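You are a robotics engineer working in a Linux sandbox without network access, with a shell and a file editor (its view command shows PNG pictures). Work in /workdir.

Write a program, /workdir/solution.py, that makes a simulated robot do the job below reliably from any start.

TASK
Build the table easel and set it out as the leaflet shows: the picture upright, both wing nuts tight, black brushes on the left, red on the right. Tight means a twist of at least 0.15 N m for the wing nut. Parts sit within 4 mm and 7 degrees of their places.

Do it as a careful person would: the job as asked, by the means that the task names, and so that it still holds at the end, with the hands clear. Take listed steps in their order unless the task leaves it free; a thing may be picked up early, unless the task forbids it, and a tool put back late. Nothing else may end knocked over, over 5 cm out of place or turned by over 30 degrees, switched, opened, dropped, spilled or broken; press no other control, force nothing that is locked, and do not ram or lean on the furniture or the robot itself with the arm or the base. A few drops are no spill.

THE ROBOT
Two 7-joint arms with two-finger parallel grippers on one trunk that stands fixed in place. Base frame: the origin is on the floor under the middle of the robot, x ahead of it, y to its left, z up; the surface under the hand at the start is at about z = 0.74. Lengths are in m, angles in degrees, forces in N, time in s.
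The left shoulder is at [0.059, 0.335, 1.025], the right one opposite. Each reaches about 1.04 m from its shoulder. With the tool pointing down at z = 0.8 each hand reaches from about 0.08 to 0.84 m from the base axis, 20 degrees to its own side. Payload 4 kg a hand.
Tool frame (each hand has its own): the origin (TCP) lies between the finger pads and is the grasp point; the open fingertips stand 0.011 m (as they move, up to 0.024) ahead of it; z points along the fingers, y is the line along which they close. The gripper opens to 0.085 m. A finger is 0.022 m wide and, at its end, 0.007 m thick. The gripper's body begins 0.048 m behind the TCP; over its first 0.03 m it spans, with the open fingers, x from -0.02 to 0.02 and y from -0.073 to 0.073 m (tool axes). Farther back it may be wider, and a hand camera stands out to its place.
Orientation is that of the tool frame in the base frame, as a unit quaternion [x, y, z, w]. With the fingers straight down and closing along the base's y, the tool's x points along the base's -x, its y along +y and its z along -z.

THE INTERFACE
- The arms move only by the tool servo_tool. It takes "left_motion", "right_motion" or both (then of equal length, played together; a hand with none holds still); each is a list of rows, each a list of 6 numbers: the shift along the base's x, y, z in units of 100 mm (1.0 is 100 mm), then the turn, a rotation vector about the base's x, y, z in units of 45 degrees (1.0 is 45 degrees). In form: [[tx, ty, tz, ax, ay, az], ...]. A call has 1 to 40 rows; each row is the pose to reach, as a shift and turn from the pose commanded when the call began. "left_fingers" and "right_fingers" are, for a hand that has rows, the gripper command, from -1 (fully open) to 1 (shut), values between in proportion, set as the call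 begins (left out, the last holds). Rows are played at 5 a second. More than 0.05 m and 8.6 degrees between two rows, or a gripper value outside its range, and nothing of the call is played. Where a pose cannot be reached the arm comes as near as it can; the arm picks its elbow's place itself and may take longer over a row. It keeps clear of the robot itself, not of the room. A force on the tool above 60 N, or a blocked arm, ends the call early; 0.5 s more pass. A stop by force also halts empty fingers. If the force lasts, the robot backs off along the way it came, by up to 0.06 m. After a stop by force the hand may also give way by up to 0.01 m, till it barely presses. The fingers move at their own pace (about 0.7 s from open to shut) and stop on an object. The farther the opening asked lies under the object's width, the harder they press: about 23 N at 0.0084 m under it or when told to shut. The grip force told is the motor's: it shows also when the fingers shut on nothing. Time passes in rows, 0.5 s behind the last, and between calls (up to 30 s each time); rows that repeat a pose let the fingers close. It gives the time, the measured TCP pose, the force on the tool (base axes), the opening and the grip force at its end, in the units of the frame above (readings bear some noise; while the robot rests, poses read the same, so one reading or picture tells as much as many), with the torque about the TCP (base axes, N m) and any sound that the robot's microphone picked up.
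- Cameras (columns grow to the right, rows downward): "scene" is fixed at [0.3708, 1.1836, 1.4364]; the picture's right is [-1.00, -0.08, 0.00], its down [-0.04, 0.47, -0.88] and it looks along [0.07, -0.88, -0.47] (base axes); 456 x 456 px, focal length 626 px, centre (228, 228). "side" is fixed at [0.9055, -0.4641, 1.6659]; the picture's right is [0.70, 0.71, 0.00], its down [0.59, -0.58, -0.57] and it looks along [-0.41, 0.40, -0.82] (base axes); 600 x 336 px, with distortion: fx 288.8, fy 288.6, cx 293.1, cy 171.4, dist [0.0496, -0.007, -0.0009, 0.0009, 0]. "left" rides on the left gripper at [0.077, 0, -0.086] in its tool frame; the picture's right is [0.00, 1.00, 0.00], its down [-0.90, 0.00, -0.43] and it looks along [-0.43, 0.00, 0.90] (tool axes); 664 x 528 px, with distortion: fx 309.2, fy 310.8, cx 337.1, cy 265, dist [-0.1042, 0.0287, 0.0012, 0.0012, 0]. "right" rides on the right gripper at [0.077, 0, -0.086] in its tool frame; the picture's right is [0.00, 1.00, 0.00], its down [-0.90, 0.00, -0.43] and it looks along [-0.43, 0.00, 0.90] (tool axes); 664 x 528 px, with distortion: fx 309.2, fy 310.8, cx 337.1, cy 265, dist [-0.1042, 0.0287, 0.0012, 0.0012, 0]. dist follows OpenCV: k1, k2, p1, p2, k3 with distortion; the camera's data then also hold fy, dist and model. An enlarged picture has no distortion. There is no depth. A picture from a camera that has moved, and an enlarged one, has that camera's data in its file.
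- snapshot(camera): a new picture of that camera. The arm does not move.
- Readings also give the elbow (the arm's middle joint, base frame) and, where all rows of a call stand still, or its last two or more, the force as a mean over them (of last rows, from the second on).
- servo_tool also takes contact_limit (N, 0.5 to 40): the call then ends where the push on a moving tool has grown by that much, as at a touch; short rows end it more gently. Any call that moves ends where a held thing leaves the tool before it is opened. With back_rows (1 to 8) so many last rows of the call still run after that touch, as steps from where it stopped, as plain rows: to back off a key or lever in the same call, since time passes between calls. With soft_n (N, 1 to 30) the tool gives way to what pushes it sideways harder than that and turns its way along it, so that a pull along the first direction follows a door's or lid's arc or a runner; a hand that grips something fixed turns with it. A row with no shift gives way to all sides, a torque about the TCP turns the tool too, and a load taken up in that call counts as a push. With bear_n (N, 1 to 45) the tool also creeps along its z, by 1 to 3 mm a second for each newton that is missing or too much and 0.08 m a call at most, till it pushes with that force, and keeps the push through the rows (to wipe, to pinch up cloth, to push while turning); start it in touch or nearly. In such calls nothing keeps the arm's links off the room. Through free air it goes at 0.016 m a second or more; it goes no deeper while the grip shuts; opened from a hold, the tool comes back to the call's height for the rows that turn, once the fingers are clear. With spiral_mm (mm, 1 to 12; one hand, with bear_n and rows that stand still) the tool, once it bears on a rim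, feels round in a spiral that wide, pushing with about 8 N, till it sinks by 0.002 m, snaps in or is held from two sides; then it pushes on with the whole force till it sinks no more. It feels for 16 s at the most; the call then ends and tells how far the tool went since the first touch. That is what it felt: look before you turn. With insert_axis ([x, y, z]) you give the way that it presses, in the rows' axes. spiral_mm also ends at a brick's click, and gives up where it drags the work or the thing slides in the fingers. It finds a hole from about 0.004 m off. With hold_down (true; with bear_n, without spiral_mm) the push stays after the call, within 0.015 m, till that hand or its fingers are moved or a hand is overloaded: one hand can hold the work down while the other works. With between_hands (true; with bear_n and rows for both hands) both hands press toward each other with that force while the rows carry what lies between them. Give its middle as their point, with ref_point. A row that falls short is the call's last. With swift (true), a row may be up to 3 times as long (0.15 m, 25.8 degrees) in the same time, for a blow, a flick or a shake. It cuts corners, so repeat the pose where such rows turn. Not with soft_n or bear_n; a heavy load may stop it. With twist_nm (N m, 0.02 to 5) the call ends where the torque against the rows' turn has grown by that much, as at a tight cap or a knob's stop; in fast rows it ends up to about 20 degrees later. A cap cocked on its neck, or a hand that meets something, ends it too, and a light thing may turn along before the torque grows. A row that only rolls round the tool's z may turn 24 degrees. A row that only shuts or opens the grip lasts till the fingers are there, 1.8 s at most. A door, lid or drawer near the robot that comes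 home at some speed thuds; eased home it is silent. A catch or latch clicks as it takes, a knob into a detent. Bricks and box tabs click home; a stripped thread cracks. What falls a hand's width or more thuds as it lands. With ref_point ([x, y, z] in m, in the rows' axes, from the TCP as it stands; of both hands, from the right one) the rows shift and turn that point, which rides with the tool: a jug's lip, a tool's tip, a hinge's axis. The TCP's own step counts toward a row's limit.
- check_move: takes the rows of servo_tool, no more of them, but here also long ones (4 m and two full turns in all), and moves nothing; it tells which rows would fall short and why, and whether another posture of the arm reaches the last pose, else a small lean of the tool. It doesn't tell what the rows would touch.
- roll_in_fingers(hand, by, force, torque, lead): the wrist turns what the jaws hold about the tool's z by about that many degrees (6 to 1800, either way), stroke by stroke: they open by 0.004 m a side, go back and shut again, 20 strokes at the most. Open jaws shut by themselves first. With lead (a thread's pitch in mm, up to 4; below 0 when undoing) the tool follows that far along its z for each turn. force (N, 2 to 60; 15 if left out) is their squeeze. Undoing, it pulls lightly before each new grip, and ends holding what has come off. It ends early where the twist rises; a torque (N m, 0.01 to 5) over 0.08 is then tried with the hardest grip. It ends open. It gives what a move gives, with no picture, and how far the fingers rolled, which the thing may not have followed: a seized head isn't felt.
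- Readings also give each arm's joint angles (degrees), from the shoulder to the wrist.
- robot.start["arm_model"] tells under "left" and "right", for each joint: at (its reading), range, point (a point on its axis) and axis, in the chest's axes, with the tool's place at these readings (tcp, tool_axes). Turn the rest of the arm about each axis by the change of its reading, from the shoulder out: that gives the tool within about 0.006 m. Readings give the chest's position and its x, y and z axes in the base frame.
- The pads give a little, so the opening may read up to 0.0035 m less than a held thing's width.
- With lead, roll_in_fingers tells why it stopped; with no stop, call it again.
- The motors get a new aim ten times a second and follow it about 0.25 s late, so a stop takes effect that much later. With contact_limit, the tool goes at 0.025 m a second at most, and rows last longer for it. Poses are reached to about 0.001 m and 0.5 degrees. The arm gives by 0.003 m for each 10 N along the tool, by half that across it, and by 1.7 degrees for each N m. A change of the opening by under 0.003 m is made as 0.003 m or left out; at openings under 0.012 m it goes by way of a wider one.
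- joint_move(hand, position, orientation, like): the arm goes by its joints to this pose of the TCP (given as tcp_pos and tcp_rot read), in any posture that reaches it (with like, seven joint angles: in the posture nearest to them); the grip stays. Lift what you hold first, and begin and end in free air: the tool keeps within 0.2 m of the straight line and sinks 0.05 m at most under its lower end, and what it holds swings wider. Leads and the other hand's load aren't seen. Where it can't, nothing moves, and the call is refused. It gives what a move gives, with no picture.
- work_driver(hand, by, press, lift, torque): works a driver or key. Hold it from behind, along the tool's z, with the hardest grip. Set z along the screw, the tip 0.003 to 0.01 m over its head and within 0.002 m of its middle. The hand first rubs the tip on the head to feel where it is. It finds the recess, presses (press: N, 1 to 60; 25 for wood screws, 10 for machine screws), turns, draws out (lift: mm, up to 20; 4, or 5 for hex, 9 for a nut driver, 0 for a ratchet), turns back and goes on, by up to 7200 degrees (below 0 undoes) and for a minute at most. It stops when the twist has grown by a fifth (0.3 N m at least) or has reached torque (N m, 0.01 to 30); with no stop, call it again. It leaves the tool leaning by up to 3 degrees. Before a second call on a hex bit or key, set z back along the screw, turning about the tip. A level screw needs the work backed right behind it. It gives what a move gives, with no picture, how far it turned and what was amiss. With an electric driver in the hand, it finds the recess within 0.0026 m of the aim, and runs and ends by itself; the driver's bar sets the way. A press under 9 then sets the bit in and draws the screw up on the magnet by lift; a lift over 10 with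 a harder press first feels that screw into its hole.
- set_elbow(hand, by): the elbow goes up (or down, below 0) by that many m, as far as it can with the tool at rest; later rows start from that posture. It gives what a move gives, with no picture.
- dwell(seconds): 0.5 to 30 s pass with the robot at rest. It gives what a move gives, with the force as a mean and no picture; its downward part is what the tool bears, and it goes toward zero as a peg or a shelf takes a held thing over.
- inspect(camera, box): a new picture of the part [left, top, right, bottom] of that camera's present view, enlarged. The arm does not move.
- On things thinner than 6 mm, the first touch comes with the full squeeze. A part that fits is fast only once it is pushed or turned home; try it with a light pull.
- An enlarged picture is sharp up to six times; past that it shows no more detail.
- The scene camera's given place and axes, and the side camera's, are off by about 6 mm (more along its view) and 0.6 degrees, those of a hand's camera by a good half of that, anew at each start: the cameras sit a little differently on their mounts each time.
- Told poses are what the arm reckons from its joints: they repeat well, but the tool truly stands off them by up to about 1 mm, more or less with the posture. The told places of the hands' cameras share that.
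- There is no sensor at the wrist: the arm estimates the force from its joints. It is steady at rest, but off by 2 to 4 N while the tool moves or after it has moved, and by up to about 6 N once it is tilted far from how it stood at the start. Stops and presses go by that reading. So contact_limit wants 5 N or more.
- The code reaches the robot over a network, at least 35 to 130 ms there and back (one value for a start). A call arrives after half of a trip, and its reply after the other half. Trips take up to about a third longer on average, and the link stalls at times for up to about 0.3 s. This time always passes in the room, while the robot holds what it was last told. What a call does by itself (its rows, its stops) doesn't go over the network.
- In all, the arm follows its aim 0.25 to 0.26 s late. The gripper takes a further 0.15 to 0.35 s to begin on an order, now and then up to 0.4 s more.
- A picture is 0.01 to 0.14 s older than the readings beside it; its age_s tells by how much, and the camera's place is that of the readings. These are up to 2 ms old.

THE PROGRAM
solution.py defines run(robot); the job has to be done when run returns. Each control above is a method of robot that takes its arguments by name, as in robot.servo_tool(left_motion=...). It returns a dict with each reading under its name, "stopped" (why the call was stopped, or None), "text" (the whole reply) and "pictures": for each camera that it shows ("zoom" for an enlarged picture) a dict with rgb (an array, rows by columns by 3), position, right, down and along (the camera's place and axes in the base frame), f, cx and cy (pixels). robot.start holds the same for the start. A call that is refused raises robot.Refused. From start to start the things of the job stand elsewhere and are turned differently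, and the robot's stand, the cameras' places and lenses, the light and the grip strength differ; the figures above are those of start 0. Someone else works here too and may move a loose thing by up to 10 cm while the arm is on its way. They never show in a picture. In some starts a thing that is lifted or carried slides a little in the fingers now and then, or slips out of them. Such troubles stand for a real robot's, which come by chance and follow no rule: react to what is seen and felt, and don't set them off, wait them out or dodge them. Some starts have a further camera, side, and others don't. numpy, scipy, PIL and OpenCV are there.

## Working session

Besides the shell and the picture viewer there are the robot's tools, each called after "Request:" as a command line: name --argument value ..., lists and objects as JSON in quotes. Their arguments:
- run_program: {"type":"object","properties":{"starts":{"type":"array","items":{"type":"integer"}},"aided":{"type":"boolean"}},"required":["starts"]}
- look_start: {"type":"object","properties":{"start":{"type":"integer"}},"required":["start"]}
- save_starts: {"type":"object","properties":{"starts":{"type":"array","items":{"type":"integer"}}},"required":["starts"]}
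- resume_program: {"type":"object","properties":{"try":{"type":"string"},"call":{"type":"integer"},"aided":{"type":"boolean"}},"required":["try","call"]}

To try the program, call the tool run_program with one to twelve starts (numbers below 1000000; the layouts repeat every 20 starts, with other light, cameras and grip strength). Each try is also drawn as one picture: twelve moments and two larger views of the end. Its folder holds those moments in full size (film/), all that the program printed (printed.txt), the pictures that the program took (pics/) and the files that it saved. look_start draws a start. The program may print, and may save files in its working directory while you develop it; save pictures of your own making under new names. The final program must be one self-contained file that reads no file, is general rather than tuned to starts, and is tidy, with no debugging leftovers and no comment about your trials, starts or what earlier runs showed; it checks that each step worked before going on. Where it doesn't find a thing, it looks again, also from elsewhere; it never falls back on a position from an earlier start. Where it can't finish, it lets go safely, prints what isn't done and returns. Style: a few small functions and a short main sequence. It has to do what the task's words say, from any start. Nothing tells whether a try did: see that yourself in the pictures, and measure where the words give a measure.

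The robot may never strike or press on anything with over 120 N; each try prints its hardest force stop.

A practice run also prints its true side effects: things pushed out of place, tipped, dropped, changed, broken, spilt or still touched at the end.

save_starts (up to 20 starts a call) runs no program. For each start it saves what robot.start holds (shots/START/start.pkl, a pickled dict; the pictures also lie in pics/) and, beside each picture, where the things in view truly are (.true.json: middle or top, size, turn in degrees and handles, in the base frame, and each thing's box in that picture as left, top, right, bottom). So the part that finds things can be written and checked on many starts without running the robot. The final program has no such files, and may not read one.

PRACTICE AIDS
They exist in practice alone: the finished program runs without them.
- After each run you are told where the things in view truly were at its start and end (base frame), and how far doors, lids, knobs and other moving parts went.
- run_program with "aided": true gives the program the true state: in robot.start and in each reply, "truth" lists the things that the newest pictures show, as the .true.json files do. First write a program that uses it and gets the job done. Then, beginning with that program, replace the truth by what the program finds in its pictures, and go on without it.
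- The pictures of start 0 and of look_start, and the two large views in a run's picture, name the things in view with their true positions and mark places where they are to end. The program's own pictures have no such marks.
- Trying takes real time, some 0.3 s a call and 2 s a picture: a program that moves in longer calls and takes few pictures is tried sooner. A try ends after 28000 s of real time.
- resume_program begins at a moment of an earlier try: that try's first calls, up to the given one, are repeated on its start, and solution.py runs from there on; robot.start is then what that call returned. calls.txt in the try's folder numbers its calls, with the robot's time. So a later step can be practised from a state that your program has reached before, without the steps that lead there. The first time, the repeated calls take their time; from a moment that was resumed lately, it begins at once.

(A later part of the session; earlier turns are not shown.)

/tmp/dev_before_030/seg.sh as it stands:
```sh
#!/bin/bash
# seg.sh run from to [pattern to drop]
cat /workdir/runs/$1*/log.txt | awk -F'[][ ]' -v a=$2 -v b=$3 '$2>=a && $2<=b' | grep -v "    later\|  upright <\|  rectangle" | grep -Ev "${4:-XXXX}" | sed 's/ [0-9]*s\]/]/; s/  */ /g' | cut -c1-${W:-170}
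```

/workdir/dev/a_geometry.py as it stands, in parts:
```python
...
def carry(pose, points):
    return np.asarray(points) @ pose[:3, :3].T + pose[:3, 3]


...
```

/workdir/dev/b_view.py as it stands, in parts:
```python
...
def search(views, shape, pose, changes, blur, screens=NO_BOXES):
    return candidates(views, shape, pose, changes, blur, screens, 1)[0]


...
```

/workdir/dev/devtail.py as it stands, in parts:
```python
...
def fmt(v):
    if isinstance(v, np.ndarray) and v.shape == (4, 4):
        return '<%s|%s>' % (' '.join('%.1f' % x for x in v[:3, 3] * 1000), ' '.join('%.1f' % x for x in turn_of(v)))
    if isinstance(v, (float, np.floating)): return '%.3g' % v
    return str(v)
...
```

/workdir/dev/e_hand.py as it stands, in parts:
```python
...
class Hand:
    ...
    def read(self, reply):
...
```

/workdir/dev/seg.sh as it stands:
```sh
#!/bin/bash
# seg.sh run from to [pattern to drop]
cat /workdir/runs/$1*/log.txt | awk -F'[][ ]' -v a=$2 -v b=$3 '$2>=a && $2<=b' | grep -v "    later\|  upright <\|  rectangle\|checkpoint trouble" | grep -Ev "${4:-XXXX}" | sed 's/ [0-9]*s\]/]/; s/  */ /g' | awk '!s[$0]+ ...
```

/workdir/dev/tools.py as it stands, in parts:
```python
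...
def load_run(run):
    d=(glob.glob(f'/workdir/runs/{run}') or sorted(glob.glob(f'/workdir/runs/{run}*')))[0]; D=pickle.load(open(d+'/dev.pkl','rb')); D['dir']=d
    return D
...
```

```bash
cd /workdir; bash dev/seg.sh 036_start82 590 810 "twist" | head -90
```

```text
[593] group base 11 inf <-0.6 0.1 -0.0|0.2 0.6 -0.3> 0.742
[593] group upright 10 inf <-0.1 0.1 0.0|0.1 0.0 -0.0> 0.742
[593] seated2 washer <0.1 -0.7 0.8|0.2 -0.1 0.0> 0.929
[593] === checkpoint done washer
[593] plan nut 4.01 1 right <0.0 -7.4 28.4|-105.4 -105.4 -36.3> <0.0 0.0 0.0|0.0 0.0 -20.0>
[593] plan nut inf 0
[603] group nut 1 inf <-0.7 0.7 0.1|0.0 -0.0 0.3> 0.99
[605] creep -0.156 None [ 2. 1.3 -0.8]
[606] gripped 14.5 14 [ 1.6 1.5 -1. ]
[608] held nut <0.1 -0.0 -0.1|-0.0 -0.0 0.1> 1
[610] held nut <0.1 -0.0 -0.1|-0.1 -0.0 0.1> 1
[611] group base 11 inf <0.5 -0.4 -0.2|0.4 0.3 0.3> 0.652
[611] group base 11 inf <-0.0 0.1 -0.2|0.1 0.0 0.1> 0.652
[611] group upright 10 inf <0.0 -0.0 -0.0|0.0 -0.0 -0.0> 0.623
[612] === checkpoint hover nut
[614] aside [-13.27 -3.77 -23.01]
[616] held nut <0.1 -0.0 -0.1|-0.1 -0.0 0.0> 1
[617] group base 11 inf <-0.6 0.1 -0.5|0.5 0.6 0.1> 0.786
[617] group upright 10 inf <-0.1 0.0 0.1|0.0 -0.1 -0.6> 0.836
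[617] group base 11 0.085 <0.0 -0.0 0.2|-0.0 0.0 -0.1> 0.847
[617] stud <-0.6 -0.0 0.0|-0.0 -0.0 -0.0> 0.969
[619] lined <0.0 0.2 -0.3|-0.0 0.1 -0.1>
[621] * servo_tool stopped in row 13 (right hand): TOUCH
[621] creep 7.03 stop [ 0.7 -1.5 -0.4]
[622] * servo_tool stopped in row 9 (right hand): TOUCH
[622] creep 6.58 stop [ 0.4 -1.2 -0.5]
[623] * servo_tool stopped in row 11 (right hand): TOUCH
[623] creep 6.33 stop [ 0. -1.1 -0.2]
[623] feed 8.33 <-0.1 0.0 8.4|0.3 0.3 -0.2>
[624] tip -0.673
[625] peck 0
[626] creep 1.3 None [-0.4 0.3 0.9]
[626] feed 6.3 <0.3 0.1 6.3|-0.3 -0.2 0.2>
[630] fork 3.48 right 28
[633] group base 12 inf <-0.1 -0.8 0.6|-0.2 0.5 0.1> 0.495
[633] group base 12 inf <-0.5 -0.0 0.2|-0.0 0.2 -0.1> 0.54
[633] group upright 11 inf <-0.1 -0.0 0.0|-0.0 0.0 0.2> 0.504
[636] nut <-0.7 0.6 -0.3|-0.0 0.0 0.6> 0.945
[637] TROUBLE nut row 3 steps farther than a row can; nothing moved
[639] fork 3.29 right 28
[642] group base 12 inf <0.3 0.2 -0.1|-0.2 -0.1 0.1> 0.4
[642] group base 12 inf <0.1 -0.0 -0.1|-0.0 -0.0 -0.0> 0.409
[642] group base 12 inf <0.1 -0.0 -0.1|-0.0 -0.0 -0.0> 0.418
[642] group upright 11 inf <-0.1 0.0 0.0|0.1 0.8 0.1> 0.533
[645] nut <-0.3 -0.4 0.6|-0.0 0.0 -0.3> 0.945
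[658] stroke prised 270 17.2 18.8
[660] nut <-0.1 -0.1 -0.0|0.0 -0.0 10.0> 0.967
[674] tighten False 55 [ 0.03 -0.03 0.12] 16.8 15.2
[684] stroke False 164 17.2 18.2
[686] nut <0.3 1.3 -0.0|-0.0 0.0 -8.1> 0.973
[696] stroke False 201 16.8 18.2
[698] nut <0.1 -0.7 -0.0|0.0 -0.0 7.2> 0.966
[709] stroke False 216 17.2 18.5
[711] nut <-0.0 -0.4 -0.0|-0.0 0.0 -4.0> 0.982
[721] stroke False 205 17.2 18.5
[723] nut <-0.2 -0.2 -0.0|0.0 -0.0 7.6> 0.958
[734] stroke False 217 16.8 17.5
[736] nut <0.2 -0.4 -0.0|-0.0 0.0 -7.7> 1
[746] stroke False 201 16.5 16.8
[748] nut <0.2 -0.1 -0.0|0.0 -0.0 -3.9> 0.973
[748] TROUBLE nut row 8 steps farther than a row can; nothing moved
[750] fork 4.09 right 28
[760] group base 12 inf <-0.4 0.2 0.1|0.0 0.0 -0.0> 0.562
[760] group base 12 inf <-0.0 0.1 0.1|0.0 0.0 0.0> 0.572
[760] group upright 11 inf <-0.0 -0.1 0.0|0.0 0.0 0.1> 0.534
[763] nut <0.5 1.9 -0.4|0.0 -0.0 -1.1> 0.906
[775] stroke False 224 16.8 17.5
[777] nut <1.1 -1.7 -0.0|-0.0 0.0 1.7> 0.973
[788] stroke False 211 17.5 18.2
[790] nut <0.0 2.8 0.0|-0.0 -0.0 3.4> 0.982
[801] stroke False 213 16.8 17.2
[803] nut <-0.2 1.8 -0.0|0.0 0.0 -2.5> 0.964
[803] TROUBLE nut row 9 steps farther than a row can; nothing moved
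[805] fork 4.14 right 28
```

```bash
cd /workdir; bash dev/seg.sh 036_start82 805 1500 "twist|group|held|creep|aside" | awk '{printf "%s | ", $0} NR%3==0{print ""}' | sed 's/steps farther than a row can; nothing moved//g; s/|-\?0.0 -\?0.0 / /g' | cut -c1-200 | head -70
```

```text
[805] fork 4.14 right 28 | [819] nut <0.7 0.1 1.2 -0.4> 0.811 | [829] stroke False 179 17.2 18.5 | 
[831] nut <0.0 -2.3 -0.0 8.8> 0.912 | [836] stroke prised 54.3 16.8 18.5 | [838] nut <0.3 3.5 0.0 -3.0> 0.965 | 
[852] tighten False 55.2 [0.08 0.03 0.12] 10.9 5.6 | [861] stroke False 135 18.2 17.2 | [863] nut <-0.5 -1.6 -0.0 -61.9> 0.912 | 
[863] TROUBLE nut row 9  | [865] fork 4.02 right 28 | [878] nut <-0.9 -0.2 -1.2 0.6> 0.902 | 
[884] stroke prised 51.5 17.2 22.4 | [886] nut <-3.0 1.3 -0.0 21.7> 0.967 | [900] tighten False 55.2 [0.11 0.13 0.1 ] 5 0 | 
[909] stroke False 125 17.5 16.8 | [911] nut <1.0 1.6 -0.0 -30.2> 0.944 | [911] TROUBLE nut row 9  | 
[913] fork 3.91 right 28 | [926] nut <-0.3 -1.6 0.5 -0.2> 0.911 | [936] stroke False 180 16.8 17.2 | 
[938] nut <0.5 -2.8 0.0 -29.8> 0.898 | [938] TROUBLE nut row 9  | [940] fork 4.2 right 28 | 
[954] nut <0.1 0.6 0.5 -0.4> 0.857 | [964] stroke False 180 17.2 17.2 | [966] nut <0.2 1.8 -0.0 -29.3> 0.926 | 
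[966] TROUBLE nut row 9  | [968] fork 4.22 right 28 | [982] nut <0.4 -2.0 1.3 -0.1> 0.932 | 
[992] stroke False 180 17.2 17.2 | [994] nut <0.1 0.7 -0.0 -29.0> 0.917 | [994] TROUBLE nut row 9  | 
[996] fork 4.21 right 28 | [1010] nut <-1.1 -0.3 0.5 -0.1> 0.911 | [1020] stroke False 180 17.2 17.2 | 
[1022] nut <0.9 0.6 -0.0 -29.1> 0.954 | [1036] tighten False 55.1 [-0.04 0.03 0.02] 14.5 0 | [1045] stroke False 125 25.7 17.2 | 
[1047] nut <-1.9 0.2 0.0 -28.9> 0.945 | [1047] TROUBLE nut row 9  | [1049] fork 4.06 right 28 | 
[1063] nut <1.5 2.3 -0.2 -1.1> 0.903 | [1073] stroke False 180 17.2 17.2 | [1075] nut <0.2 3.5 0.0 -30.4> 0.913 | 
[1075] TROUBLE nut row 9  | [1077] fork 4.23 right 28 | [1091] nut <0.5 -2.5 0.6 -0.1> 0.941 | 
[1101] stroke False 180 17.2 17.2 | [1103] nut <-0.2 -0.9 0.0 -29.8> 0.949 | [1103] TROUBLE nut row 9  | 
[1105] fork 4.25 right 28 | [1119] nut <0.4 0.8 1.0 0.1> 0.962 | [1125] stroke prised 53.9 17.2 19.1 | 
[1127] nut <0.2 -0.0 -0.0 25.0> 0.935 | [1127] TROUBLE nut row 3  | [1129] fork 3.82 right 28 | 
[1141] nut <-0.5 0.1 -0.1 -0.0> 0.962 | [1147] stroke prised 53.6 17.2 21.5 | [1149] nut <0.2 -0.2 -0.0 24.3> 0.976 | 
[1163] tighten False 55.1 [0.07 0.12 0.07] 4.3 0 | [1164] TROUBLE nut row 3  | [1166] fork 3.59 right 28 | 
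[1177] nut <-0.3 0.1 0.3 54.5> 0.962 | [1186] stroke False 145 16.8 17.2 | [1188] nut <0.8 1.2 0.0 -65.2> 0.947 | 
[1202] tighten False 55.2 [ 0.02 0. -0.03] 14.5 0 | [1215] stroke False 269 18.5 16.5 | [1217] nut <-0.4 1.3 0.0 -0.2> 0.177 | 
[1217] TROUBLE nut the nut is not where it should be | [1219] fork 4.11 right 28 | [1232] nut <-1.4 -2.8 1.4 -65.8> 0.905 | 
[1242] stroke False 164 16.8 16.8 | [1244] nut <-0.5 -2.8 -0.0 -45.6> 0.966 | [1258] tighten False 54.9 [0.08 0.12 0.11] 4.3 0 | 
[1266] stroke False 109 18.5 17.2 | [1268] nut <0.7 -1.1 0.0 -45.4> 0.955 | [1268] TROUBLE nut row 9  | 
[1270] fork 4.1 right 28 | [1283] nut <0.2 -1.8 0.7 -0.6> 0.865 | [1293] stroke False 179 17.2 17.2 | 
[1295] nut <0.5 -1.3 0.0 -29.2> 0.927 | [1295] TROUBLE nut row 9  | [1297] fork 4.33 right 28 | 
[1311] nut <-0.4 -0.3 -0.3 0.4> 0.966 | [1317] stroke prised 54 17.2 21.1 | [1319] nut <0.6 0.3 -0.0 24.8> 0.968 | 
[1333] tighten False 54.9 [0.06 0.17 0.03] 4.3 0 | [1334] TROUBLE nut row 3  | [1336] fork 3.73 right 28 | 
[1347] nut <-0.2 -0.1 0.7 53.8> 0.878 | [1356] stroke False 144 16.8 17.2 | [1358] nut <-0.0 0.3 -0.0 -65.9> 0.939 | 
[1372] tighten False 55.1 [0.15 0.18 0.18] 4.3 0 | [1373] TROUBLE nut row 3  | [1375] fork 3.57 right 28 | 
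[1386] nut <2.2 1.4 0.0 54.4> 0.966 | [1395] stroke False 145 16.8 17.5 | [1397] nut <-1.0 -4.0 0.0 -65.0> 0.947 | 
[1409] tighten True 44.1 [0.35 0.47 0.54] 14.5 16.5 | [1411] === checkpoint done nut | [1411] plan nut inf 0 | 
[1411] plan nut 5.6 26 right <-19.6 1.6 17.1|137.6 -5.9 111.6> <460.5 -238.7 740.0 90.0> | [1423] floor 4 [ 0.83 0.05 -1.8 ] [0.6 1.3 2.8] | [1425] gripped 32 32 [ 2.1 0.4 -0.3] | 
[1431] feed -0.0719 <-0.1 -0.1 -0.1|-0.2 -0.0 0.3> | [1433] === checkpoint set down nut | [1433] plan nut 4.12 1 right <0.0 -7.4 28.4|-105.4 -105.4 -36.3> <0.0 0.0 0.0 -20.0> | 
[1440] gripped 14.5 14 [ 1.2 -0.8 -1.3] | [1446] === checkpoint hover nut | [1451] stud <0.0 -0.1 0.0 -0.0> 0.985 | 
[1453] lined <0.4 1.6 -0.6|-0.4 0.1 0.4> | [1455] * servo_tool stopped in row 12 (right hand): TOUCH | [1456] * servo_tool stopped in row 12 (right hand): TOUCH | 
[1457] feed 5.49 <-0.4 0.3 5.5|0.4 -0.2 -0.2> | [1458] tip -3.51 | [1459] peck 0 | 
[1460] feed 7.67 <-0.1 0.1 7.7|0.3 -0.2 0.1> | [1464] peck 1 | [1465] feed 7.77 <-0.3 0.2 7.8|-0.0 -0.4 0.1> | 
[1467] peck 2 | [1468] feed 7.88 <-0.5 -0.8 7.9|-0.1 -0.4 -0.0> | [1473] SLID | 
[1474] stud <-0.1 -0.0 0.0 -0.0> 0.985 | [1476] lined <0.7 -2.9 -0.2|0.6 0.2 -0.2> | [1478] feed 2.57 <0.5 -0.5 2.5|-0.1 0.2 -0.2> | 
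[1479] tip -6.43 | [1482] peck 3 | [1483] feed 5.35 <-0.4 -0.4 5.3|-0.1 0.3 -0.2> | 
[1487] fork 4.01 right 24 | [1488] TROUBLE nut there is no room for the hand | [1488] fork 4 right 24 | 
[1489] TROUBLE nut there is no room for the hand | [1489] fork 4 right 24 | [1490] TROUBLE nut there is no room for the hand | 
[1490] fork 4 right 24 | [1491] TROUBLE nut there is no room for the hand | [1491] fork 4 right 24 | 
[1492] TROUBLE nut there is no room for the hand | [1492] fork 4 right 24 | [1493] TROUBLE nut there is no room for the hand | 
[1493] fork 4 right 24 | [1494] TROUBLE nut there is no room for the hand | [1494] fork 4 right 24 | 
[1495] TROUBLE nut there is no room for the hand | [1495] fork 4 right 24 | [1496] TROUBLE nut there is no room for the hand | 
[1496] fork 4 right 24 | [1497] TROUBLE nut there is no room for the hand | [1497] fork 4 right 24 | 
[1498] TROUBLE nut there is no room for the hand | [1498] fork 4 right 24 | [1499] TROUBLE nut there is no room for the hand | 
[1499] fork 4 right 24 | [1500] TROUBLE nut there is no room for the hand | [1500] fork 4 right 24 | 
```

```bash
cd /workdir; bash dev/seg.sh 036_start97 515 1000 "twist|group base|group upr|creep|aside|recognise" | awk '{printf "%s | ", $0} NR%2==0{print ""}' | sed 's/steps farther than a row can; nothing moved//g; s/|-\?0.0 -\?0.0 / /g' | cut -c1-200 | head -70
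```

```text
[515] tip -1.16 | [518] peck 0 | 
[519] feed 5.15 <-0.4 -0.0 5.2|0.0 0.2 0.1> | [520] feed 4.84 <-0.4 -0.1 4.8|-0.1 0.2 0.0> | 
[523] seated washer <-0.1 0.1 -0.0|-0.0 0.1 0.0> 0.808 | [523] === checkpoint done washer | 
[523] plan nut inf 0 | [523] plan nut 16.1 101 right <-21.2 2.1 9.0|30.9 67.6 22.9> <465.7 -108.6 747.0|-117.0 -19.6 117.0> | 
[526] group nut 1 inf <1.1 -1.8 -0.1 -0.8> 0.638 | [526] TROUBLE nut the nut is not where it was | 
[529] group nut 1 inf <1.6 -2.2 -0.1 1.3> 0.748 | [534] plan nut inf 0 | 
[534] plan nut 4.98 26 right <-21.0 -0.6 16.4|-140.3 -2.1 -111.2> <471.7 -303.6 746.0 90.0> | [537] group nut 1 inf <-0.7 0.1 0.1|0.1 -0.1 1.2> 0.968 | 
[542] gripped 32.1 32 [-0.4 -1.5 1.7] | [544] held nut <-0.3 -0.1 -0.2|0.1 0.9 -0.1> 0.968 | 
[546] held nut <-0.3 -0.1 -0.2|0.1 0.7 -0.0> 0.984 | [548] feed 0.32 <0.3 -1.0 0.5|-0.0 -0.1 -0.2> | 
[550] === checkpoint set down nut | [550] plan nut 5.18 1 right <0.0 -7.4 28.4|-105.4 -105.4 -36.3> <0.0 0.0 0.0 -20.0> | 
[550] plan nut inf 0 | [553] group nut 1 inf <0.9 1.2 0.1 1.2> 0.98 | 
[558] gripped 14.4 14 [-1.3 -1.3 2.1] | [559] * servo_tool stopped in row 5 (right hand): the held thing left the tool; the commanded pose is now the measured one | 
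[559] TROUBLE nut the nut is not where it was | [562] group nut 1 inf <0.2 0.5 0.1 8.1> 0.989 | 
[562] plan nut inf 0 | [562] plan nut 6.6 2 right <0.0 -7.4 28.4|-105.4 -105.4 -36.3> <0.0 0.0 0.0 -20.0> | 
[565] group nut 1 inf <0.1 0.1 0.1|0.1 0.0 0.0> 1 | [568] gripped 14.4 14 [-1.9 0.8 3. ] | 
[570] held nut <-0.1 -0.1 -0.2 -0.1> 0.976 | [572] held nut <-0.1 -0.0 -0.2|-0.1 -0.0 0.0> 0.964 | 
[574] === checkpoint hover nut | [578] held nut <-0.0 -0.0 -0.2 -0.0> 0.988 | 
[579] stud <-0.8 -0.3 0.0 -0.0> 1 | [581] lined <-0.7 -0.7 -0.4|0.1 -0.0 0.2> | 
[583] * servo_tool stopped in row 18 (right hand): TOUCH | [584] * servo_tool stopped in row 9 (right hand): TOUCH | 
[585] * servo_tool stopped in row 10 (right hand): TOUCH | [585] feed 8.7 <0.9 -0.2 8.7|-0.3 -0.1 0.0> | 
[586] tip -0.303 | [589] peck 0 | 
[590] feed 6 <-0.3 -0.6 6.0|0.0 0.2 0.2> | [594] fork 3.71 right 28 | 
[600] nut <0.7 -2.5 -0.3 0.9> 0.91 | [608] stroke False 90.5 17.1 17.7 | 
[610] nut <0.2 0.2 -0.0 -3.1> 0.965 | [620] stroke False 206 16.5 16.8 | 
[622] nut <-0.6 -1.5 -0.0 -4.5> 0.973 | [632] stroke False 205 16.8 16.8 | 
[634] nut <-0.8 -0.1 0.0 -4.0> 0.973 | [644] stroke False 205 16.8 17.1 | 
[646] nut <-0.3 1.1 0.0 -3.3> 0.973 | [656] stroke False 206 17.1 17.1 | 
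[658] nut <-0.4 -2.1 0.0 -1.3> 0.965 | [668] stroke False 207 17.1 17.7 | 
[670] nut <-0.4 -1.1 -0.0 -2.9> 0.973 | [680] stroke False 206 16.5 16.8 | 
[682] nut <-0.4 0.6 -0.0 -4.1> 0.965 | [692] stroke False 205 16.8 17.1 | 
[694] nut <-0.7 0.1 -0.0 -3.3> 0.965 | [704] stroke False 206 17.1 17.7 | 
[706] nut <-0.8 0.2 0.0 10.4> 0.949 | [706] TROUBLE nut row 8  | 
[708] fork 4.3 right 28 | [722] nut <0.3 -0.2 0.2 -0.1> 0.957 | 
[734] stroke False 225 17.1 17.1 | [736] nut <0.2 3.2 0.0 1.8> 0.973 | 
[747] stroke False 211 17.1 17.7 | [749] nut <0.2 3.0 -0.0 -1.5> 0.982 | 
[759] stroke False 208 16.5 17.1 | [761] nut <-0.3 1.1 0.0 -0.9> 0.965 | 
[766] stroke prised 59.6 16.8 26.4 | [768] nut <-1.0 1.3 0.0 -1.2> 0.979 | 
[782] tighten False 55.1 [0.12 0.14 0.16] 5.1 0 | [786] * servo_tool stopped in row 1 (right hand): the held thing left the tool; the commanded pose is now the measured one | 
[791] stroke False 121 16.5 17.1 | [793] nut <-1.2 -0.6 0.0 -44.3> 0.966 | 
[793] TROUBLE nut row 9  | [795] fork 4.05 right 28 | 
[808] nut <-0.9 2.2 0.4 0.3> 0.966 | [817] stroke False 135 17.1 16.8 | 
[819] nut <1.5 1.5 -0.0 -75.4> 0.945 | [819] TROUBLE nut row 7  | 
[821] fork 4.25 right 28 | [835] nut <-0.0 -0.3 0.3 0.4> 0.958 | 
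[841] stroke prised 54.2 16.8 19.2 | [843] nut <0.7 -0.3 -0.0 15.3> 0.959 | 
[855] * servo_tool stopped in row 1 (right hand): the held thing left the tool; the commanded pose is now the measured one | [857] tighten False 54.8 [0.1 0.05 0.06] 14.4 0 | 
[870] stroke False 251 17.1 16.8 | [872] nut <0.7 -0.9 -0.0 -4.3> 0.36 | 
[872] TROUBLE nut the nut is not where it should be | [874] fork 4.33 right 28 | 
[887] nut <-0.9 -1.1 0.9 -84.1> 0.966 | [896] stroke False 143 16.8 17.1 | 
[898] nut <-1.4 -2.6 0.0 -66.0> 0.903 | [909] tighten True 39 [0.4 0.43 0.53] 14.4 14.7 | 
[911] === checkpoint done nut | [911] plan nut inf 0 | 
[911] plan nut 14.9 84 right <-19.2 -1.2 6.2|14.3 92.8 41.0> <464.5 -89.1 747.0|111.1 50.6 -121.5> | [914] group nut 1 inf <0.1 0.0 -0.1|0.1 -0.1 0.6> 0.981 | 
[919] gripped 3.6 29.4 [-0.4 -0.5 1.5] | [921] held nut <-2.7 0.1 -1.6|-0.0 -0.3 0.1> 0.429 | 
[923] held nut <0.6 0.1 -6.3|0.0 -6.0 0.0> 0.571 | [923] SLID | 
[925] held nut <0.4 0.0 0.6|0.0 0.1 0.0> 0.5 | [927] * servo_tool stopped in row 6 (right hand): TOUCH | 
[928] * servo_tool stopped in row 3 (right hand): TOUCH | [929] * servo_tool stopped in row 5 (right hand): TOUCH | 
[930] * servo_tool stopped in row 3 (right hand): TOUCH | [931] * servo_tool stopped in row 4 (right hand): TOUCH | 
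[932] * servo_tool stopped in row 5 (right hand): TOUCH | [933] * servo_tool stopped in row 4 (right hand): TOUCH | 
[934] * servo_tool stopped in row 3 (right hand): TOUCH | [934] feed 6.39 <-5.6 -3.1 -0.1|0.0 -0.2 0.2> | 
[936] === checkpoint set down nut | [936] plan nut inf 0 | 
[936] plan nut 6.45 26 right <-15.8 -5.4 15.0|-117.0 -19.6 -117.0> <471.7 -213.6 746.0 60.0> | [945] group nut 1 inf <1.3 -0.2 0.2 6.8> 0.122 | 
[945] TROUBLE nut the nut is not where it was | [948] group nut 1 inf <-1.4 1.6 -0.1 4.8> 0.134 | 
```

```bash
cd /workdir; bash dev/seg.sh 036_start89 552 640 "twist|group base|group upr|creep|aside|TOUCH" | cut -c1-170 | head -50; echo; bash dev/seg.sh 036_start89 1112 1235 "twist|group base|group upr|creep|aside|TOUCH" | cut -c1-170 | head -50
```

```text
[554] group nut 1 inf <2.5 -1.3 -0.1|0.0 -0.0 -3.0> 0.806
[559] gripped 20 32 [-2.2 -2.4 1.8]
[560] TROUBLE nut the nut is not where it was
[565] group nut 1 inf <-0.2 0.4 0.1|0.0 -0.0 -1.0> 0.412
[570] recognise nut <589.5 -389.8 752.9|-10.4 93.5 34.7> [0.92 0.95] [0.17 0.12] 0.02
[570] recognise nut <589.6 -389.9 752.9|-10.2 93.4 35.1> [0.92 0.95] [0.16 0.11] -0.0414
[570] recognise nut <589.6 -389.9 752.9|-10.4 93.4 35.1> [0.92 0.95] [0.16 0.11] -0.0286
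[570] plan nut inf 0
[570] plan nut 15.4 26 right <-18.7 0.3 12.0|-99.1 45.6 -99.7> <463.6 -213.9 753.1|14.9 89.1 14.9>
[573] group nut 1 inf <1.2 -1.2 0.1|0.0 -0.0 -4.5> 0.637
[573] TROUBLE nut the nut is not where it was
[576] group nut 1 inf <1.4 -1.3 -0.0|0.0 0.0 -6.2> 0.619
[586] recognise nut <468.9 -305.6 753.1|95.7 61.8 -110.2> [0.93 0.92] [0.07 0.13] 1.41
[586] recognise nut <469.0 -305.6 753.2|95.9 61.6 -110.2> [0.93 0.92] [0.07 0.13] 1.44
[586] recognise nut <469.0 -305.6 753.1|95.8 61.6 -110.2> [0.93 0.93] [0.07 0.13] 1.42
[586] plan nut inf 0
[586] plan nut 15.5 26 right <-17.5 11.1 15.5|96.0 30.2 86.9> <477.1 -221.7 753.1|-85.2 70.3 103.4>
[589] group nut 1 inf <-0.6 -0.8 0.1|0.0 -0.0 0.9> 0.965
[594] gripped 13.3 26.7 [-1. 0.7 -0.2]
[596] held nut <1.3 -1.0 1.2|0.1 0.9 0.1> 0.721
[598] held nut <1.5 -0.8 1.4|0.1 0.9 0.1> 0.594
[600] feed 0.408 <-0.5 -0.0 -0.4|0.2 0.3 -0.0>
[602] === checkpoint set down nut
[602] plan nut inf 0
[602] plan nut 5.78 26 right <-17.8 6.1 12.6|132.5 -22.2 101.7> <547.6 26.1 758.1|0.0 0.0 30.0>
[609] group nut 1 inf <2.7 7.1 0.1|0.1 -0.0 -4.1> 0.941
[614] floor 4 [ 0.04 0.85 -1.39] [ 0. -1.8 9. ]
[616] gripped 31.6 32 [-2.6 -3. 3. ]
[618] held nut <-1.5 -0.1 -1.4|0.0 0.2 -0.1> 0.943
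[619] TROUBLE nut the nut is not where it was
[628] recognise nut <567.9 36.6 756.0|-8.3 -8.4 -23.0> [0.25 0.26] [0.25 0.24] -3.62
[628] recognise nut <567.3 36.3 756.3|-6.3 15.2 159.4> [0.25 0.26] [0.25 0.25] -3.26
[628] recognise nut <569.9 28.8 756.6|2.6 -1.7 172.3> [0.28 0.15] [0.28 0.32] -1.9
[638] * servo_tool heard: thud, thud, thud

[1114] group nut 1 inf <0.2 -1.4 -0.0|0.1 -0.1 1.0> 0.972
[1117] gripped 17.9 27.3 [-1.4 1.3 4.9]
[1119] held nut <-0.4 0.5 -0.0|-0.1 0.2 0.1> 0.614
[1120] * servo_tool stopped in row 4 (right hand): the held thing left the tool; the commanded pose is now the measured one
[1120] TROUBLE nut the nut is not where it was
[1123] group nut 1 inf <0.2 1.0 -0.0|0.0 -0.0 0.1> 0.177
[1133] recognise nut <448.4 -297.3 746.3|-9.2 -3.4 -178.3> [0.48 0.35] [0.03 0.04] -0.35
[1133] recognise nut <448.9 -297.9 746.1|-6.6 2.4 -2.2> [0.47 0.29] [0.04 0.04] -0.597
[1133] recognise nut <447.4 -290.0 751.9|73.6 57.6 -39.4> [0.33 0.41] [0.01 0.02] -5.43
[1149] recognise nut <453.8 -287.4 753.0|-95.2 62.9 109.2> [0.95 0.9 ] [0.07 0.14] 1.15
[1149] recognise nut <453.8 -287.4 753.1|-95.4 63.0 109.1> [0.95 0.95] [0.06 0.14] 1.14
[1149] recognise nut <453.7 -287.5 751.6|-99.3 55.7 102.5> [0.82 0.99] [0.06 0.14] -0.052
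[1149] plan nut inf 0
[1149] plan nut 6.3 26 right <-18.4 5.9 17.8|146.6 -22.9 85.5> <472.6 -213.9 746.1|0.0 0.0 180.0>
[1155] group nut 1 inf <-0.3 -0.5 0.1|0.0 0.2 0.5> 0.952
[1160] floor 4 [ 0.17 0.05 -1.36] [-0.4 -1.7 6.1]
[1162] gripped 13.7 32 [-5.2 -0.7 9.3]
[1163] TROUBLE nut the nut is not where it was
[1168] group nut 1 inf <0.5 -0.2 0.0|-0.0 0.0 -0.6> 0.236
[1178] recognise nut <436.7 -290.8 744.1|-4.9 1.1 -179.9> [0.45 0.45] [0.06 0.04] -4.89
[1178] recognise nut <436.6 -290.8 743.9|1.1 3.2 0.1> [0.46 0.47] [0.06 0.04] -4.88
[1178] recognise nut <441.3 -295.0 755.3|-98.5 54.8 130.5> [0.48 0.42] [0.14 0.14] -0.786
[1198] recognise nut <428.9 -302.7 740.3|-0.4 -0.1 31.8> [0.97 0.96] [0.31 0.53] -0.834
[1198] recognise nut <428.9 -302.7 740.3|0.2 -0.6 -148.2> [0.97 0.96] [0.31 0.53] -0.835
[1198] recognise nut <429.5 -302.1 746.9|-0.7 -0.3 32.2> [0.96 0.53] [0.32 0.35] 0.959
[1198] plan nut inf 0
[1198] plan nut 11.8 16 right <-5.9 3.6 28.3|-49.3 -173.0 -0.7> <472.6 -213.9 746.1|-0.0 -0.0 -120.0>
[1201] group nut 1 inf <-0.0 -0.2 0.1|0.0 -0.0 -0.0> 0.967
[1204] gripped 13.7 28.5 [-0.5 -0.8 2.1]
[1206] held nut <1.4 0.0 1.6|0.0 -0.2 -0.0> 0.746
[1208] held nut <-0.5 -0.0 3.7|0.0 -0.0 0.0> 0.803
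[1210] feed -0.482 <0.2 0.0 -0.5|-0.1 -0.0 -0.3>
[1212] === checkpoint set down nut
[1212] plan nut 5.23 4 left <0.0 -7.4 28.4|-105.4 -105.4 -36.3> <0.0 0.0 0.0|0.0 0.0 -60.0>
[1223] group nut 1 inf <3.6 1.7 0.1|0.0 -0.0 15.5> 0.596
[1223] TROUBLE nut the nut is not where it was
[1227] group nut 1 inf <0.8 -0.5 0.1|-0.0 0.0 -0.1> 0.418
[1232] recognise nut <476.9 -211.9 746.3|-0.2 -0.3 96.6> [0.99 0.99] [0.3 0.39] 0.226
[1232] recognise nut <476.3 -210.6 746.4|10.4 -5.1 103.6> [0.76 0.82] [0.27 0.34] -0.579
[1232] recognise nut <476.3 -210.7 746.4|4.6 9.4 -75.9> [0.73 0.86] [0.27 0.34] -0.539
[1232] plan nut 7.6 1 left <0.0 7.4 28.4|105.4 -105.4 36.3> <0.0 0.0 0.0|0.0 0.0 120.0>
```

```bash
cd /workdir; bash dev/seg.sh 036_start96 785 1010 "twist|group base|group upr|aside|TOUCH|creep" | cut -c1-170 | head -70
```

```text
[788] group nut 1 inf <-0.1 -1.4 0.4|0.1 -0.0 2.3> 0.816
[793] gripped 32 32 [0.5 1.2 1.6]
[795] held nut <-0.2 -0.1 -0.5|0.1 0.5 -0.0> 0.677
[797] held nut <-0.3 -0.1 -0.5|0.1 0.7 -0.0> 0.71
[799] feed -0.239 <-0.3 -0.1 -0.3|-0.0 -0.4 -0.1>
[801] === checkpoint set down nut
[801] plan nut 2.13 11 right <0.0 -3.3 29.1|-116.4 -116.4 -20.5> <0.0 0.0 0.0|0.0 0.0 20.0>
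[804] group nut 1 inf <0.8 -1.5 0.2|0.0 0.1 4.0> 0.989
[808] TROUBLE nut the fingers met something on the way to the nut
[810] plan nut 3.55 8 right <0.0 -3.3 29.1|-116.4 -116.4 -20.5> <0.0 0.0 0.0|0.0 0.0 20.0>
[813] group nut 1 inf <0.2 -0.2 0.2|-0.0 0.0 0.3> 0.989
[817] TROUBLE nut the fingers met something on the way to the nut
[819] plan nut 5.03 7 right <0.0 -3.3 29.1|-116.4 -116.4 -20.5> <0.0 0.0 0.0|0.0 0.0 20.0>
[822] group nut 1 inf <0.0 0.1 0.2|0.0 0.0 -0.1> 0.989
[828] TROUBLE nut the fingers met something on the way to the nut
[830] plan nut 6.5 7 right <0.0 -3.3 29.1|-116.4 -116.4 -20.5> <0.0 0.0 0.0|0.0 0.0 20.0>
[833] group nut 1 inf <-0.0 0.2 0.2|-0.0 -0.0 0.0> 1
[839] TROUBLE nut the fingers met something on the way to the nut
[841] plan nut 7.98 16 right <0.0 -3.3 29.1|-116.4 -116.4 -20.5> <0.0 0.0 0.0|0.0 0.0 20.0>
[844] group nut 1 inf <-0.3 0.0 0.1|-0.0 -0.0 0.0> 1
[848] TROUBLE nut the fingers met something on the way to the nut
[850] plan nut 9.79 36 right <-0.3 -3.7 30.7|-111.9 120.3 19.7> <0.0 0.0 0.0|0.0 0.0 40.0>
[858] group nut 1 inf <-0.2 0.8 -0.1|-0.0 0.0 -0.3> 0.947
[862] TROUBLE nut the fingers met something on the way to the nut
[864] plan nut 8.87 17 left <0.0 3.8 28.3|122.0 -122.0 10.7> <0.0 0.0 0.0|0.0 0.0 120.0>
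[875] group nut 1 inf <1.0 1.7 -0.1|0.0 0.1 0.2> 1
[879] gripped 3.6 14 [ 1.4 -1.9 5.8]
[880] TROUBLE nut the nut is not where it was
[890] group nut 1 inf <0.4 -0.8 0.0|0.0 0.1 -0.2> 0.982
[890] plan nut 9.83 26 right <1.1 -3.4 30.8|-133.1 100.2 23.6> <0.0 0.0 0.0|0.0 0.0 20.0>
[893] group nut 1 inf <0.3 -1.2 0.3|-0.0 -0.1 -0.0> 0.94
[899] gripped 3.6 14.2 [ 0.5 2.2 10.6]
[901] held nut <-3.9 -0.7 10.3|0.1 -10.3 -0.1> 0.607
[901] SLID
[904] held nut <-1.9 0.4 -5.2|-0.2 10.1 -0.0> 0.629
[904] SLID
[906] held nut <-0.0 -0.1 -0.2|0.0 0.1 -0.0> 0.667
[908] === checkpoint hover nut
[912] held nut <-0.2 -0.2 0.0|-0.0 0.7 -0.1> 0.524
[913] stud <-0.5 -0.3 0.0|-0.0 -0.0 0.0> 1
[915] lined <-0.3 -0.3 0.2|0.1 -0.1 0.0>
[917] feed 2.01 <0.6 -0.4 2.0|-0.1 -0.1 -0.1>
[918] tip -6.99
[921] peck 0
[922] feed 5.03 <0.7 0.2 5.0|0.0 0.0 -0.1>
[925] * servo_tool heard: thud
[926] fork 1.81 right 0
[939] nut <1.2 -0.4 -1.4|0.0 -0.0 -1.8> 0.277
[939] TROUBLE nut the nut is not where it was
[945] seated2 nut <-1.7 0.2 -0.4|-0.0 -0.3 -0.4> 0.178
[950] recognise nut <501.9 -89.7 746.4|-85.7 46.3 79.5> [] [] -12.1
[950] recognise nut <498.8 -60.6 747.3|87.7 41.4 -49.8> [] [] -13.5
[950] recognise nut <501.7 -86.4 747.0|-94.1 31.8 59.4> [] [] -13.3
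[963] recognise nut <510.3 -198.3 748.8|154.4 7.2 -84.3> [0.96 0.96] [0.22 0.26] -2.04
[963] recognise nut <510.2 -198.2 748.8|154.5 7.5 -84.5> [0.96 0.96] [0.22 0.27] -2
[963] recognise nut <510.4 -198.7 751.3|155.7 12.9 -88.0> [0.96 0.97] [0.21 0.2 ] 0.269
[963] plan nut inf 0
[963] plan nut 20.8 101 right <-19.5 -2.6 -1.4|31.8 53.5 63.0> <279.2 -50.5 751.4|142.7 38.2 -75.9>
[973] group nut 1 inf <-0.1 -0.3 -0.1|-0.0 -0.1 -1.3> 0.819
[978] TROUBLE nut the fingers met something on the way to the nut
[980] plan nut inf 0
[980] plan nut 22.3 101 right <-18.7 5.1 -4.1|41.5 49.3 79.6> <280.1 -54.0 751.4|-158.9 0.0 84.5>
[986] group nut 1 inf <1.0 0.2 -0.0|0.0 0.0 -3.5> 0.224
[986] TROUBLE nut the nut is not where it was
[991] group nut 1 inf <-0.4 -0.1 -0.1|-0.0 -0.0 1.6> 0.866
[991] plan nut inf 0
[991] plan nut 22.1 101 right <-19.6 -2.6 -1.5|32.0 53.3 63.2> <279.2 -50.5 751.4|142.7 38.2 -75.9>
[994] group nut 1 inf <0.9 0.4 -0.0|-0.0 -0.1 -1.5> 0.853
[996] TROUBLE nut the fingers met something on the way to the nut
[998] plan nut inf 0
```

```bash
cd /workdir; python3 - <<'EOF'
exec(open('/workdir/dev/tools.py').read())
for r,a,b in (('036_start89',550,622),('036_start96',795,905)):
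    D=load_run(r); print(r,[(l['n'],l['side'][0]) for l in D['looks'] if a<=l['n']<=b])
EOF
bash dev/seg.sh 036_start96 801 812 | cut -c1-150; bash dev/seg.sh 036_start89 540 554 | cut -c1-150;  bash dev/seg.sh 036_start89 618 622 | cut -c1-150
```

```text
036_start89 [(554, 'r'), (565, 'r'), (568, 'r'), (570, 'r'), (573, 'r'), (576, 'r'), (579, 'r'), (586, 'r'), (589, 'r'), (596, 'r'), (598, 'r'), (609, 'r'), (618, 'r')]
036_start96 [(795, 'r'), (797, 'r'), (804, 'r'), (813, 'r'), (822, 'r'), (833, 'r'), (844, 'r'), (858, 'r'), (875, 'l'), (890, 'r'), (893, 'r'), (901, 'r'), (904, 'r')]
[801] === checkpoint set down nut
[801] plan nut 2.13 11 right <0.0 -3.3 29.1|-116.4 -116.4 -20.5> <0.0 0.0 0.0|0.0 0.0 20.0>
[804] group nut 1 inf <0.8 -1.5 0.2|0.0 0.1 4.0> 0.989
[806] * servo_tool stopped in row 8 (right hand): TOUCH
[806] creep 5.79 stop [0.1 2.3 3. ]
[807] * servo_tool stopped in row 3 (right hand): TOUCH
[807] creep 5.78 stop [-0.4 2.2 2.5]
[808] * servo_tool stopped in row 3 (right hand): TOUCH
[808] creep 5.74 stop [-0.4 1.8 2.6]
[808] TROUBLE nut the fingers met something on the way to the nut
[810] plan nut 3.55 8 right <0.0 -3.3 29.1|-116.4 -116.4 -20.5> <0.0 0.0 0.0|0.0 0.0 20.0>
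[541] peck 0
[542] creep -0.0389 None [-0.8 -0.8 0.9]
[542] feed 4.96 <-0.6 0.1 5.0|-0.0 -0.0 -0.3>
[543] creep -0.0171 None [-0.9 -0.9 0.9]
[543] feed 4.98 <-0.5 0.1 5.0|-0.0 -0.0 -0.3>
[546] group base 11 inf <-0.6 0.0 0.1|0.1 0.1 0.2> 0.663
[546] group base 11 inf <-0.9 0.0 0.3|0.1 0.2 0.1> 0.734
[546] group upright 10 inf <0.0 0.0 -0.0|-0.0 -0.0 -0.0> 0.838
[546] seated washer <-0.3 -0.2 0.2|-0.1 0.0 -0.0> 1
[546] === checkpoint done washer
[546] plan nut inf 0
[546] plan nut 5.02 26 right <-22.4 -0.4 14.2|-1.1 103.4 0.8> <472.6 -363.9 746.1|0.0 0.0 60.0>
[554] group nut 1 inf <2.5 -1.3 -0.1|0.0 -0.0 -3.0> 0.806
[618] held nut <-1.5 -0.1 -1.4|0.0 0.2 -0.1> 0.943
[619] TROUBLE nut the nut is not where it was
```

```bash
cd /workdir; python3 dev/show.py 036_start96 4 330 all 795p 804 813 858 875 890 893 901p; cp /tmp/a.png /tmp/b.png; python3 dev/show.py 036_start89 4 330 all 554 565 573 589 596p 598p 609 618p
```

```text
(no output)
```

View /tmp/b.png

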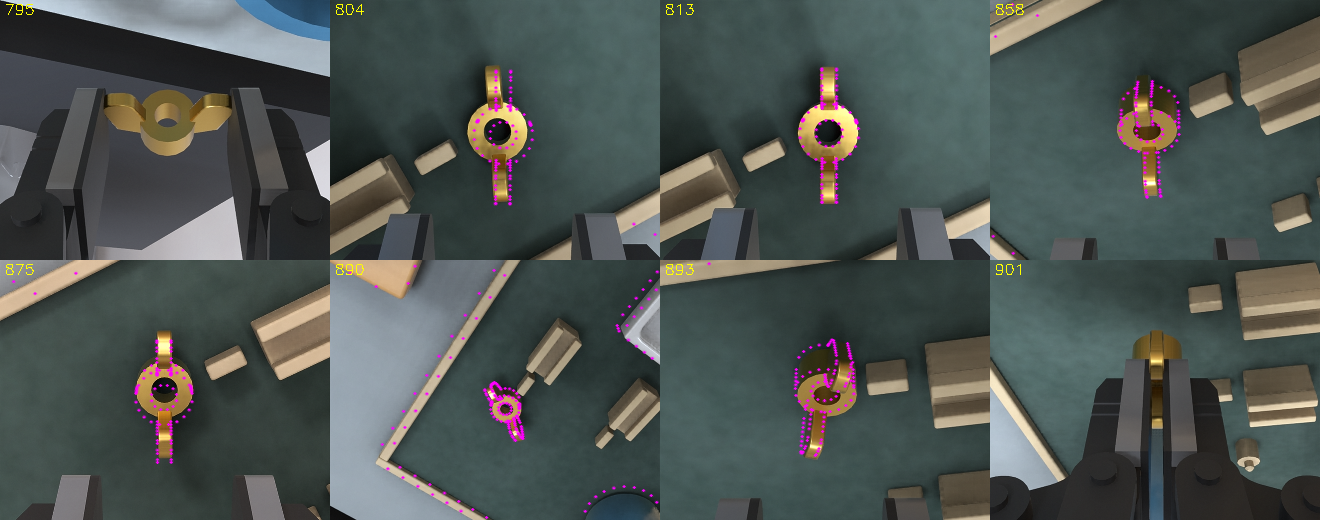

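View /tmp/a.png

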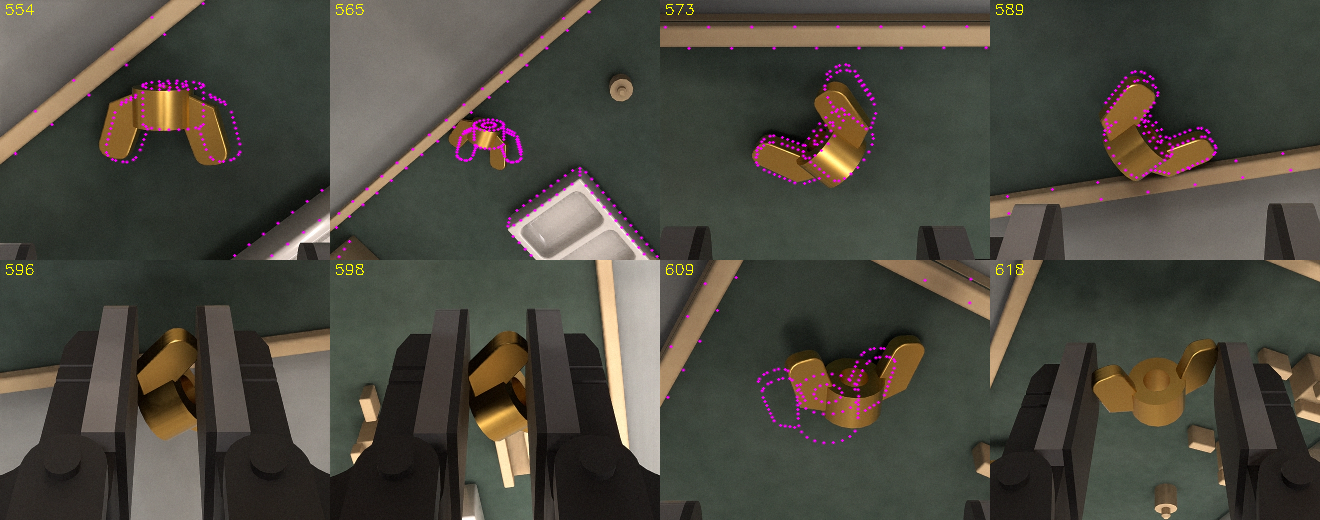

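```bash
cd /workdir; cat > /tmp/n1.py <<'EOF'
exec(open('/workdir/dev/tools.py').read())
import re
for d in sorted(glob.glob('runs/03[56]_*')):
    D=pickle.load(open(d+'/dev.pkl','rb')); L=open(d+'/log.txt').read().split('\n'); N=[int(re.match(r'\[(\d+)',l).group(1)) if l.startswith('[') else -1 for l in L]
    looks={l['n']:l for l in D['looks']}; out=[]
    for i,l in enumerate(L):
        if 'group nut 1' in l and N[i] in looks:
            nxt=[m for m in L[i+1:i+22] if re.search('gripped|TROUBLE|plan nut|checkpoint|recognise',m)]
            if not nxt or 'gripped' not in nxt[0]: continue
            st=looks[N[i]]['state']; T=st['hands'][looks[N[i]]['side']]['pose']
            p=min([p for p in st['parts'] if p['kind']=='nut'],key=lambda p:np.linalg.norm(p['pose'][:3,3]-carry(T,(0,0,.06))))['pose']
            g=nxt[0].split('gripped ')[1].split()[:2]
            if g[1]=='14': continue
            rest=[m for m in L[i+1:i+45] if re.search('TROUBLE|checkpoint',m)][0]
            fl=any('floor' in m for m in L[i+1:i+9] )
            out.append('%d p%.0f r%.0f s%s t%.0f%s %s/%s %s'%(N[i],np.degrees(np.arccos(p[2,2])),abs(np.degrees(np.arcsin(p[2,1]))),l.split()[-1][:4],np.degrees(np.arccos(-T[2,2])),'G' if fl else '',g[0],g[1],'ok' if 'set down' in rest else 'X'))
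    print(d[-2:],' | '.join(out))
EOF
python3 /tmp/n1.py
```

```text
61 560 p89 r0 s0.95 t15 31.9/32 ok | 795 p90 r1 s0.99 t15 31.9/32 ok
62 
66 
68 514 p91 r17 s0.93 t0G 31.5/32 ok | 752 p85 r23 s0.90 t20 9.2/24.9 ok | 770 p90 r19 s0.95 t15G 31.5/32 ok
72 595 p93 r1 s0.99 t15 32/32 ok | 609 p0 r0 s0.95 t0 14/14.3 X | 826 p91 r18 s0.97 t20 8.8/30.2 X | 863 p90 r19 s0.89 t15G 31.2/32 ok
73 561 p92 r1 s0.98 t30 0/32 X | 598 p90 r2 s0.85 t20 8.8/19.1 ok | 630 p90 r17 s0.93 t15G 31.6/32 ok | 864 p90 r17 s0.89 t30G 31.6/32 ok
74 545 p90 r0 s0.96 t15 32/32 ok | 779 p90 r17 s0.93 t15G 31.6/32 ok
75 528 p89 r0 s0.96 t30 31.9/32 ok | 780 p83 r25 s0.92 t0 9.2/19.3 ok | 817 p89 r17 s0.91 t15G 13.7/32 X | 840 p123 r0 s1 t15G 31.9/32 ok | 860 p90 r19 s0.92 t30G 31.5/32 ok
76 
77 
78 557 p91 r1 s0.80 t0 17.5/18.6 ok | 593 p92 r1 s0.75 t0 17.5/19.7 ok | 622 p123 r1 s0.91 t30G 31.8/32 ok | 876 p123 r1 s0.92 t30G 31.8/32 ok
79 558 p90 r1 s0.96 t15 32/32 ok | 799 p91 r16 s0.92 t30G 31.7/32 X | 824 p91 r18 s0.93 t20 19.2/30.7 X | 893 p123 r1 s0.96 t30G 32/32 ok
80 546 p90 r1 s0.96 t15 32/32 ok | 776 p91 r0 s0.77 t0 17.6/21.9 ok | 813 p92 r18 s0.92 t15G 31.7/32 ok
81 532 p89 r1 s0.96 t15 31.9/32 ok | 764 p90 r1 s0.97 t15 31.9/32 ok
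82 1418 p93 r5 s0.84 t15G 32/32 ok
83 
84 544 p82 r29 s0.95 t0 8.8/19.2 ok | 560 p90 r19 s0.94 t15G 31.2/32 ok | 780 p91 r17 s0.93 t0G 31.6/32 ok
85 567 p86 r22 s0.91 t20 14.4/25.9 ok | 583 p90 r19 s0.91 t15G 21.6/32 X | 603 p90 r19 s0.94 t0 17.5/24.2 X | 642 p90 r19 s0.97 t0 17.3/28.7 ok | 719 p91 r19 s0.91 t15G 31.2/32 ok | 935 p26 r20 s0.96 t30 31.2/32 ok | 971 p0 r0 s0.94 t20 3.6/14.2 X
86 
87 556 p89 r8 s0.93 t15 32/32 ok | 773 p91 r16 s0.93 t0 13.6/30.6 ok | 826 p122 r0 s0.95 t30G 32/32 ok | 860 p90 r18 s0.91 t15G 31.6/32 X | 897 p1 r0 s1 t20 14.4/14.2 X
89 554 p92 r1 s0.80 t15 20/32 X | 589 p92 r16 s0.96 t0 13.3/26.7 ok | 609 p90 r19 s0.94 t15G 31.6/32 X | 1114 p90 r18 s0.97 t0 17.9/27.3 X | 1155 p90 r18 s0.95 t30G 13.7/32 X | 1201 p0 r0 s0.96 t0 13.7/28.5 ok
90 500 p90 r1 s0.75 t15 19.8/32 X | 522 p91 r18 s0.96 t0 17.1/24.1 ok | 540 p90 r19 s0.87 t15G 31.2/32 ok | 796 p90 r17 s0.92 t0G 31.2/32 ok
96 555 p91 r17 s0.91 t30G 31.6/32 ok | 788 p94 r4 s0.81 t30 32/32 ok | 893 p0 r0 s0.94 t20 3.6/14.2 X
97 537 p92 r2 s0.96 t15 32.1/32 ok | 914 p89 r18 s0.98 t0 3.6/29.4 ok
```

```bash
cd /workdir; sed -n 619,642p runs/036_start89/calls.txt | cut -c1-150; python3 - <<'EOF'
exec(open('/workdir/dev/tools.py').read())
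D=load_run('036_start89'); print([(l['n'],l['side'][0],fmt(l['state']['hands'][l['side']]['pose'])) for l in D['looks'] if 617<=l['n']<=642])
print(fmt(D['states'][619]['hands']['right']['pose']),D['states'][619]['hands']['right']['opening'])
EOF
```

```text
619 1110.2 s servo_tool
620 1114.1 s joint_move
621 1117.9 s joint_move
622 1118.9 s servo_tool
623 1119.7 s servo_tool
624 1120.5 s servo_tool
625 1124.5 s servo_tool
626 1124.6 s inspect
627 1128.4 s servo_tool
628 1128.5 s inspect
629 1131.5 s servo_tool
630 1133.7 s servo_tool
631 1133.8 s snapshot
632 1133.9 s snapshot
633 1135.7 s servo_tool
634 1135.9 s snapshot
635 1137.6 s servo_tool
636 1137.8 s snapshot
637 1142.7 s servo_tool
638 1144.3 s servo_tool
639 1147.3 s joint_move
640 1149.7 s joint_move
641 1150.8 s servo_tool
642 1151.6 s servo_tool
[(618, 'r', '<473.7 -203.5 796.8|88.7 141.4 -11.6>'), (626, 'l', '<519.8 45.6 927.3|164.2 -67.3 15.0>'), (628, 'l', '<523.4 45.9 928.1|-81.2 154.5 -13.3>'), (631, 'l', '<490.8 32.1 1035.9|-81.2 154.5 -13.2>'), (632, 'l', '<491.0 32.1 1035.9|-81.2 154.5 -13.2>'), (634, 'l', '<458.6 54.7 1029.0|-81.3 154.5 -13.2>'), (636, 'l', '<508.7 63.7 1053.1|-81.2 154.5 -13.2>')]
<536.0 23.3 843.5|-160.9 -15.5 -69.4> 0.0137
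```

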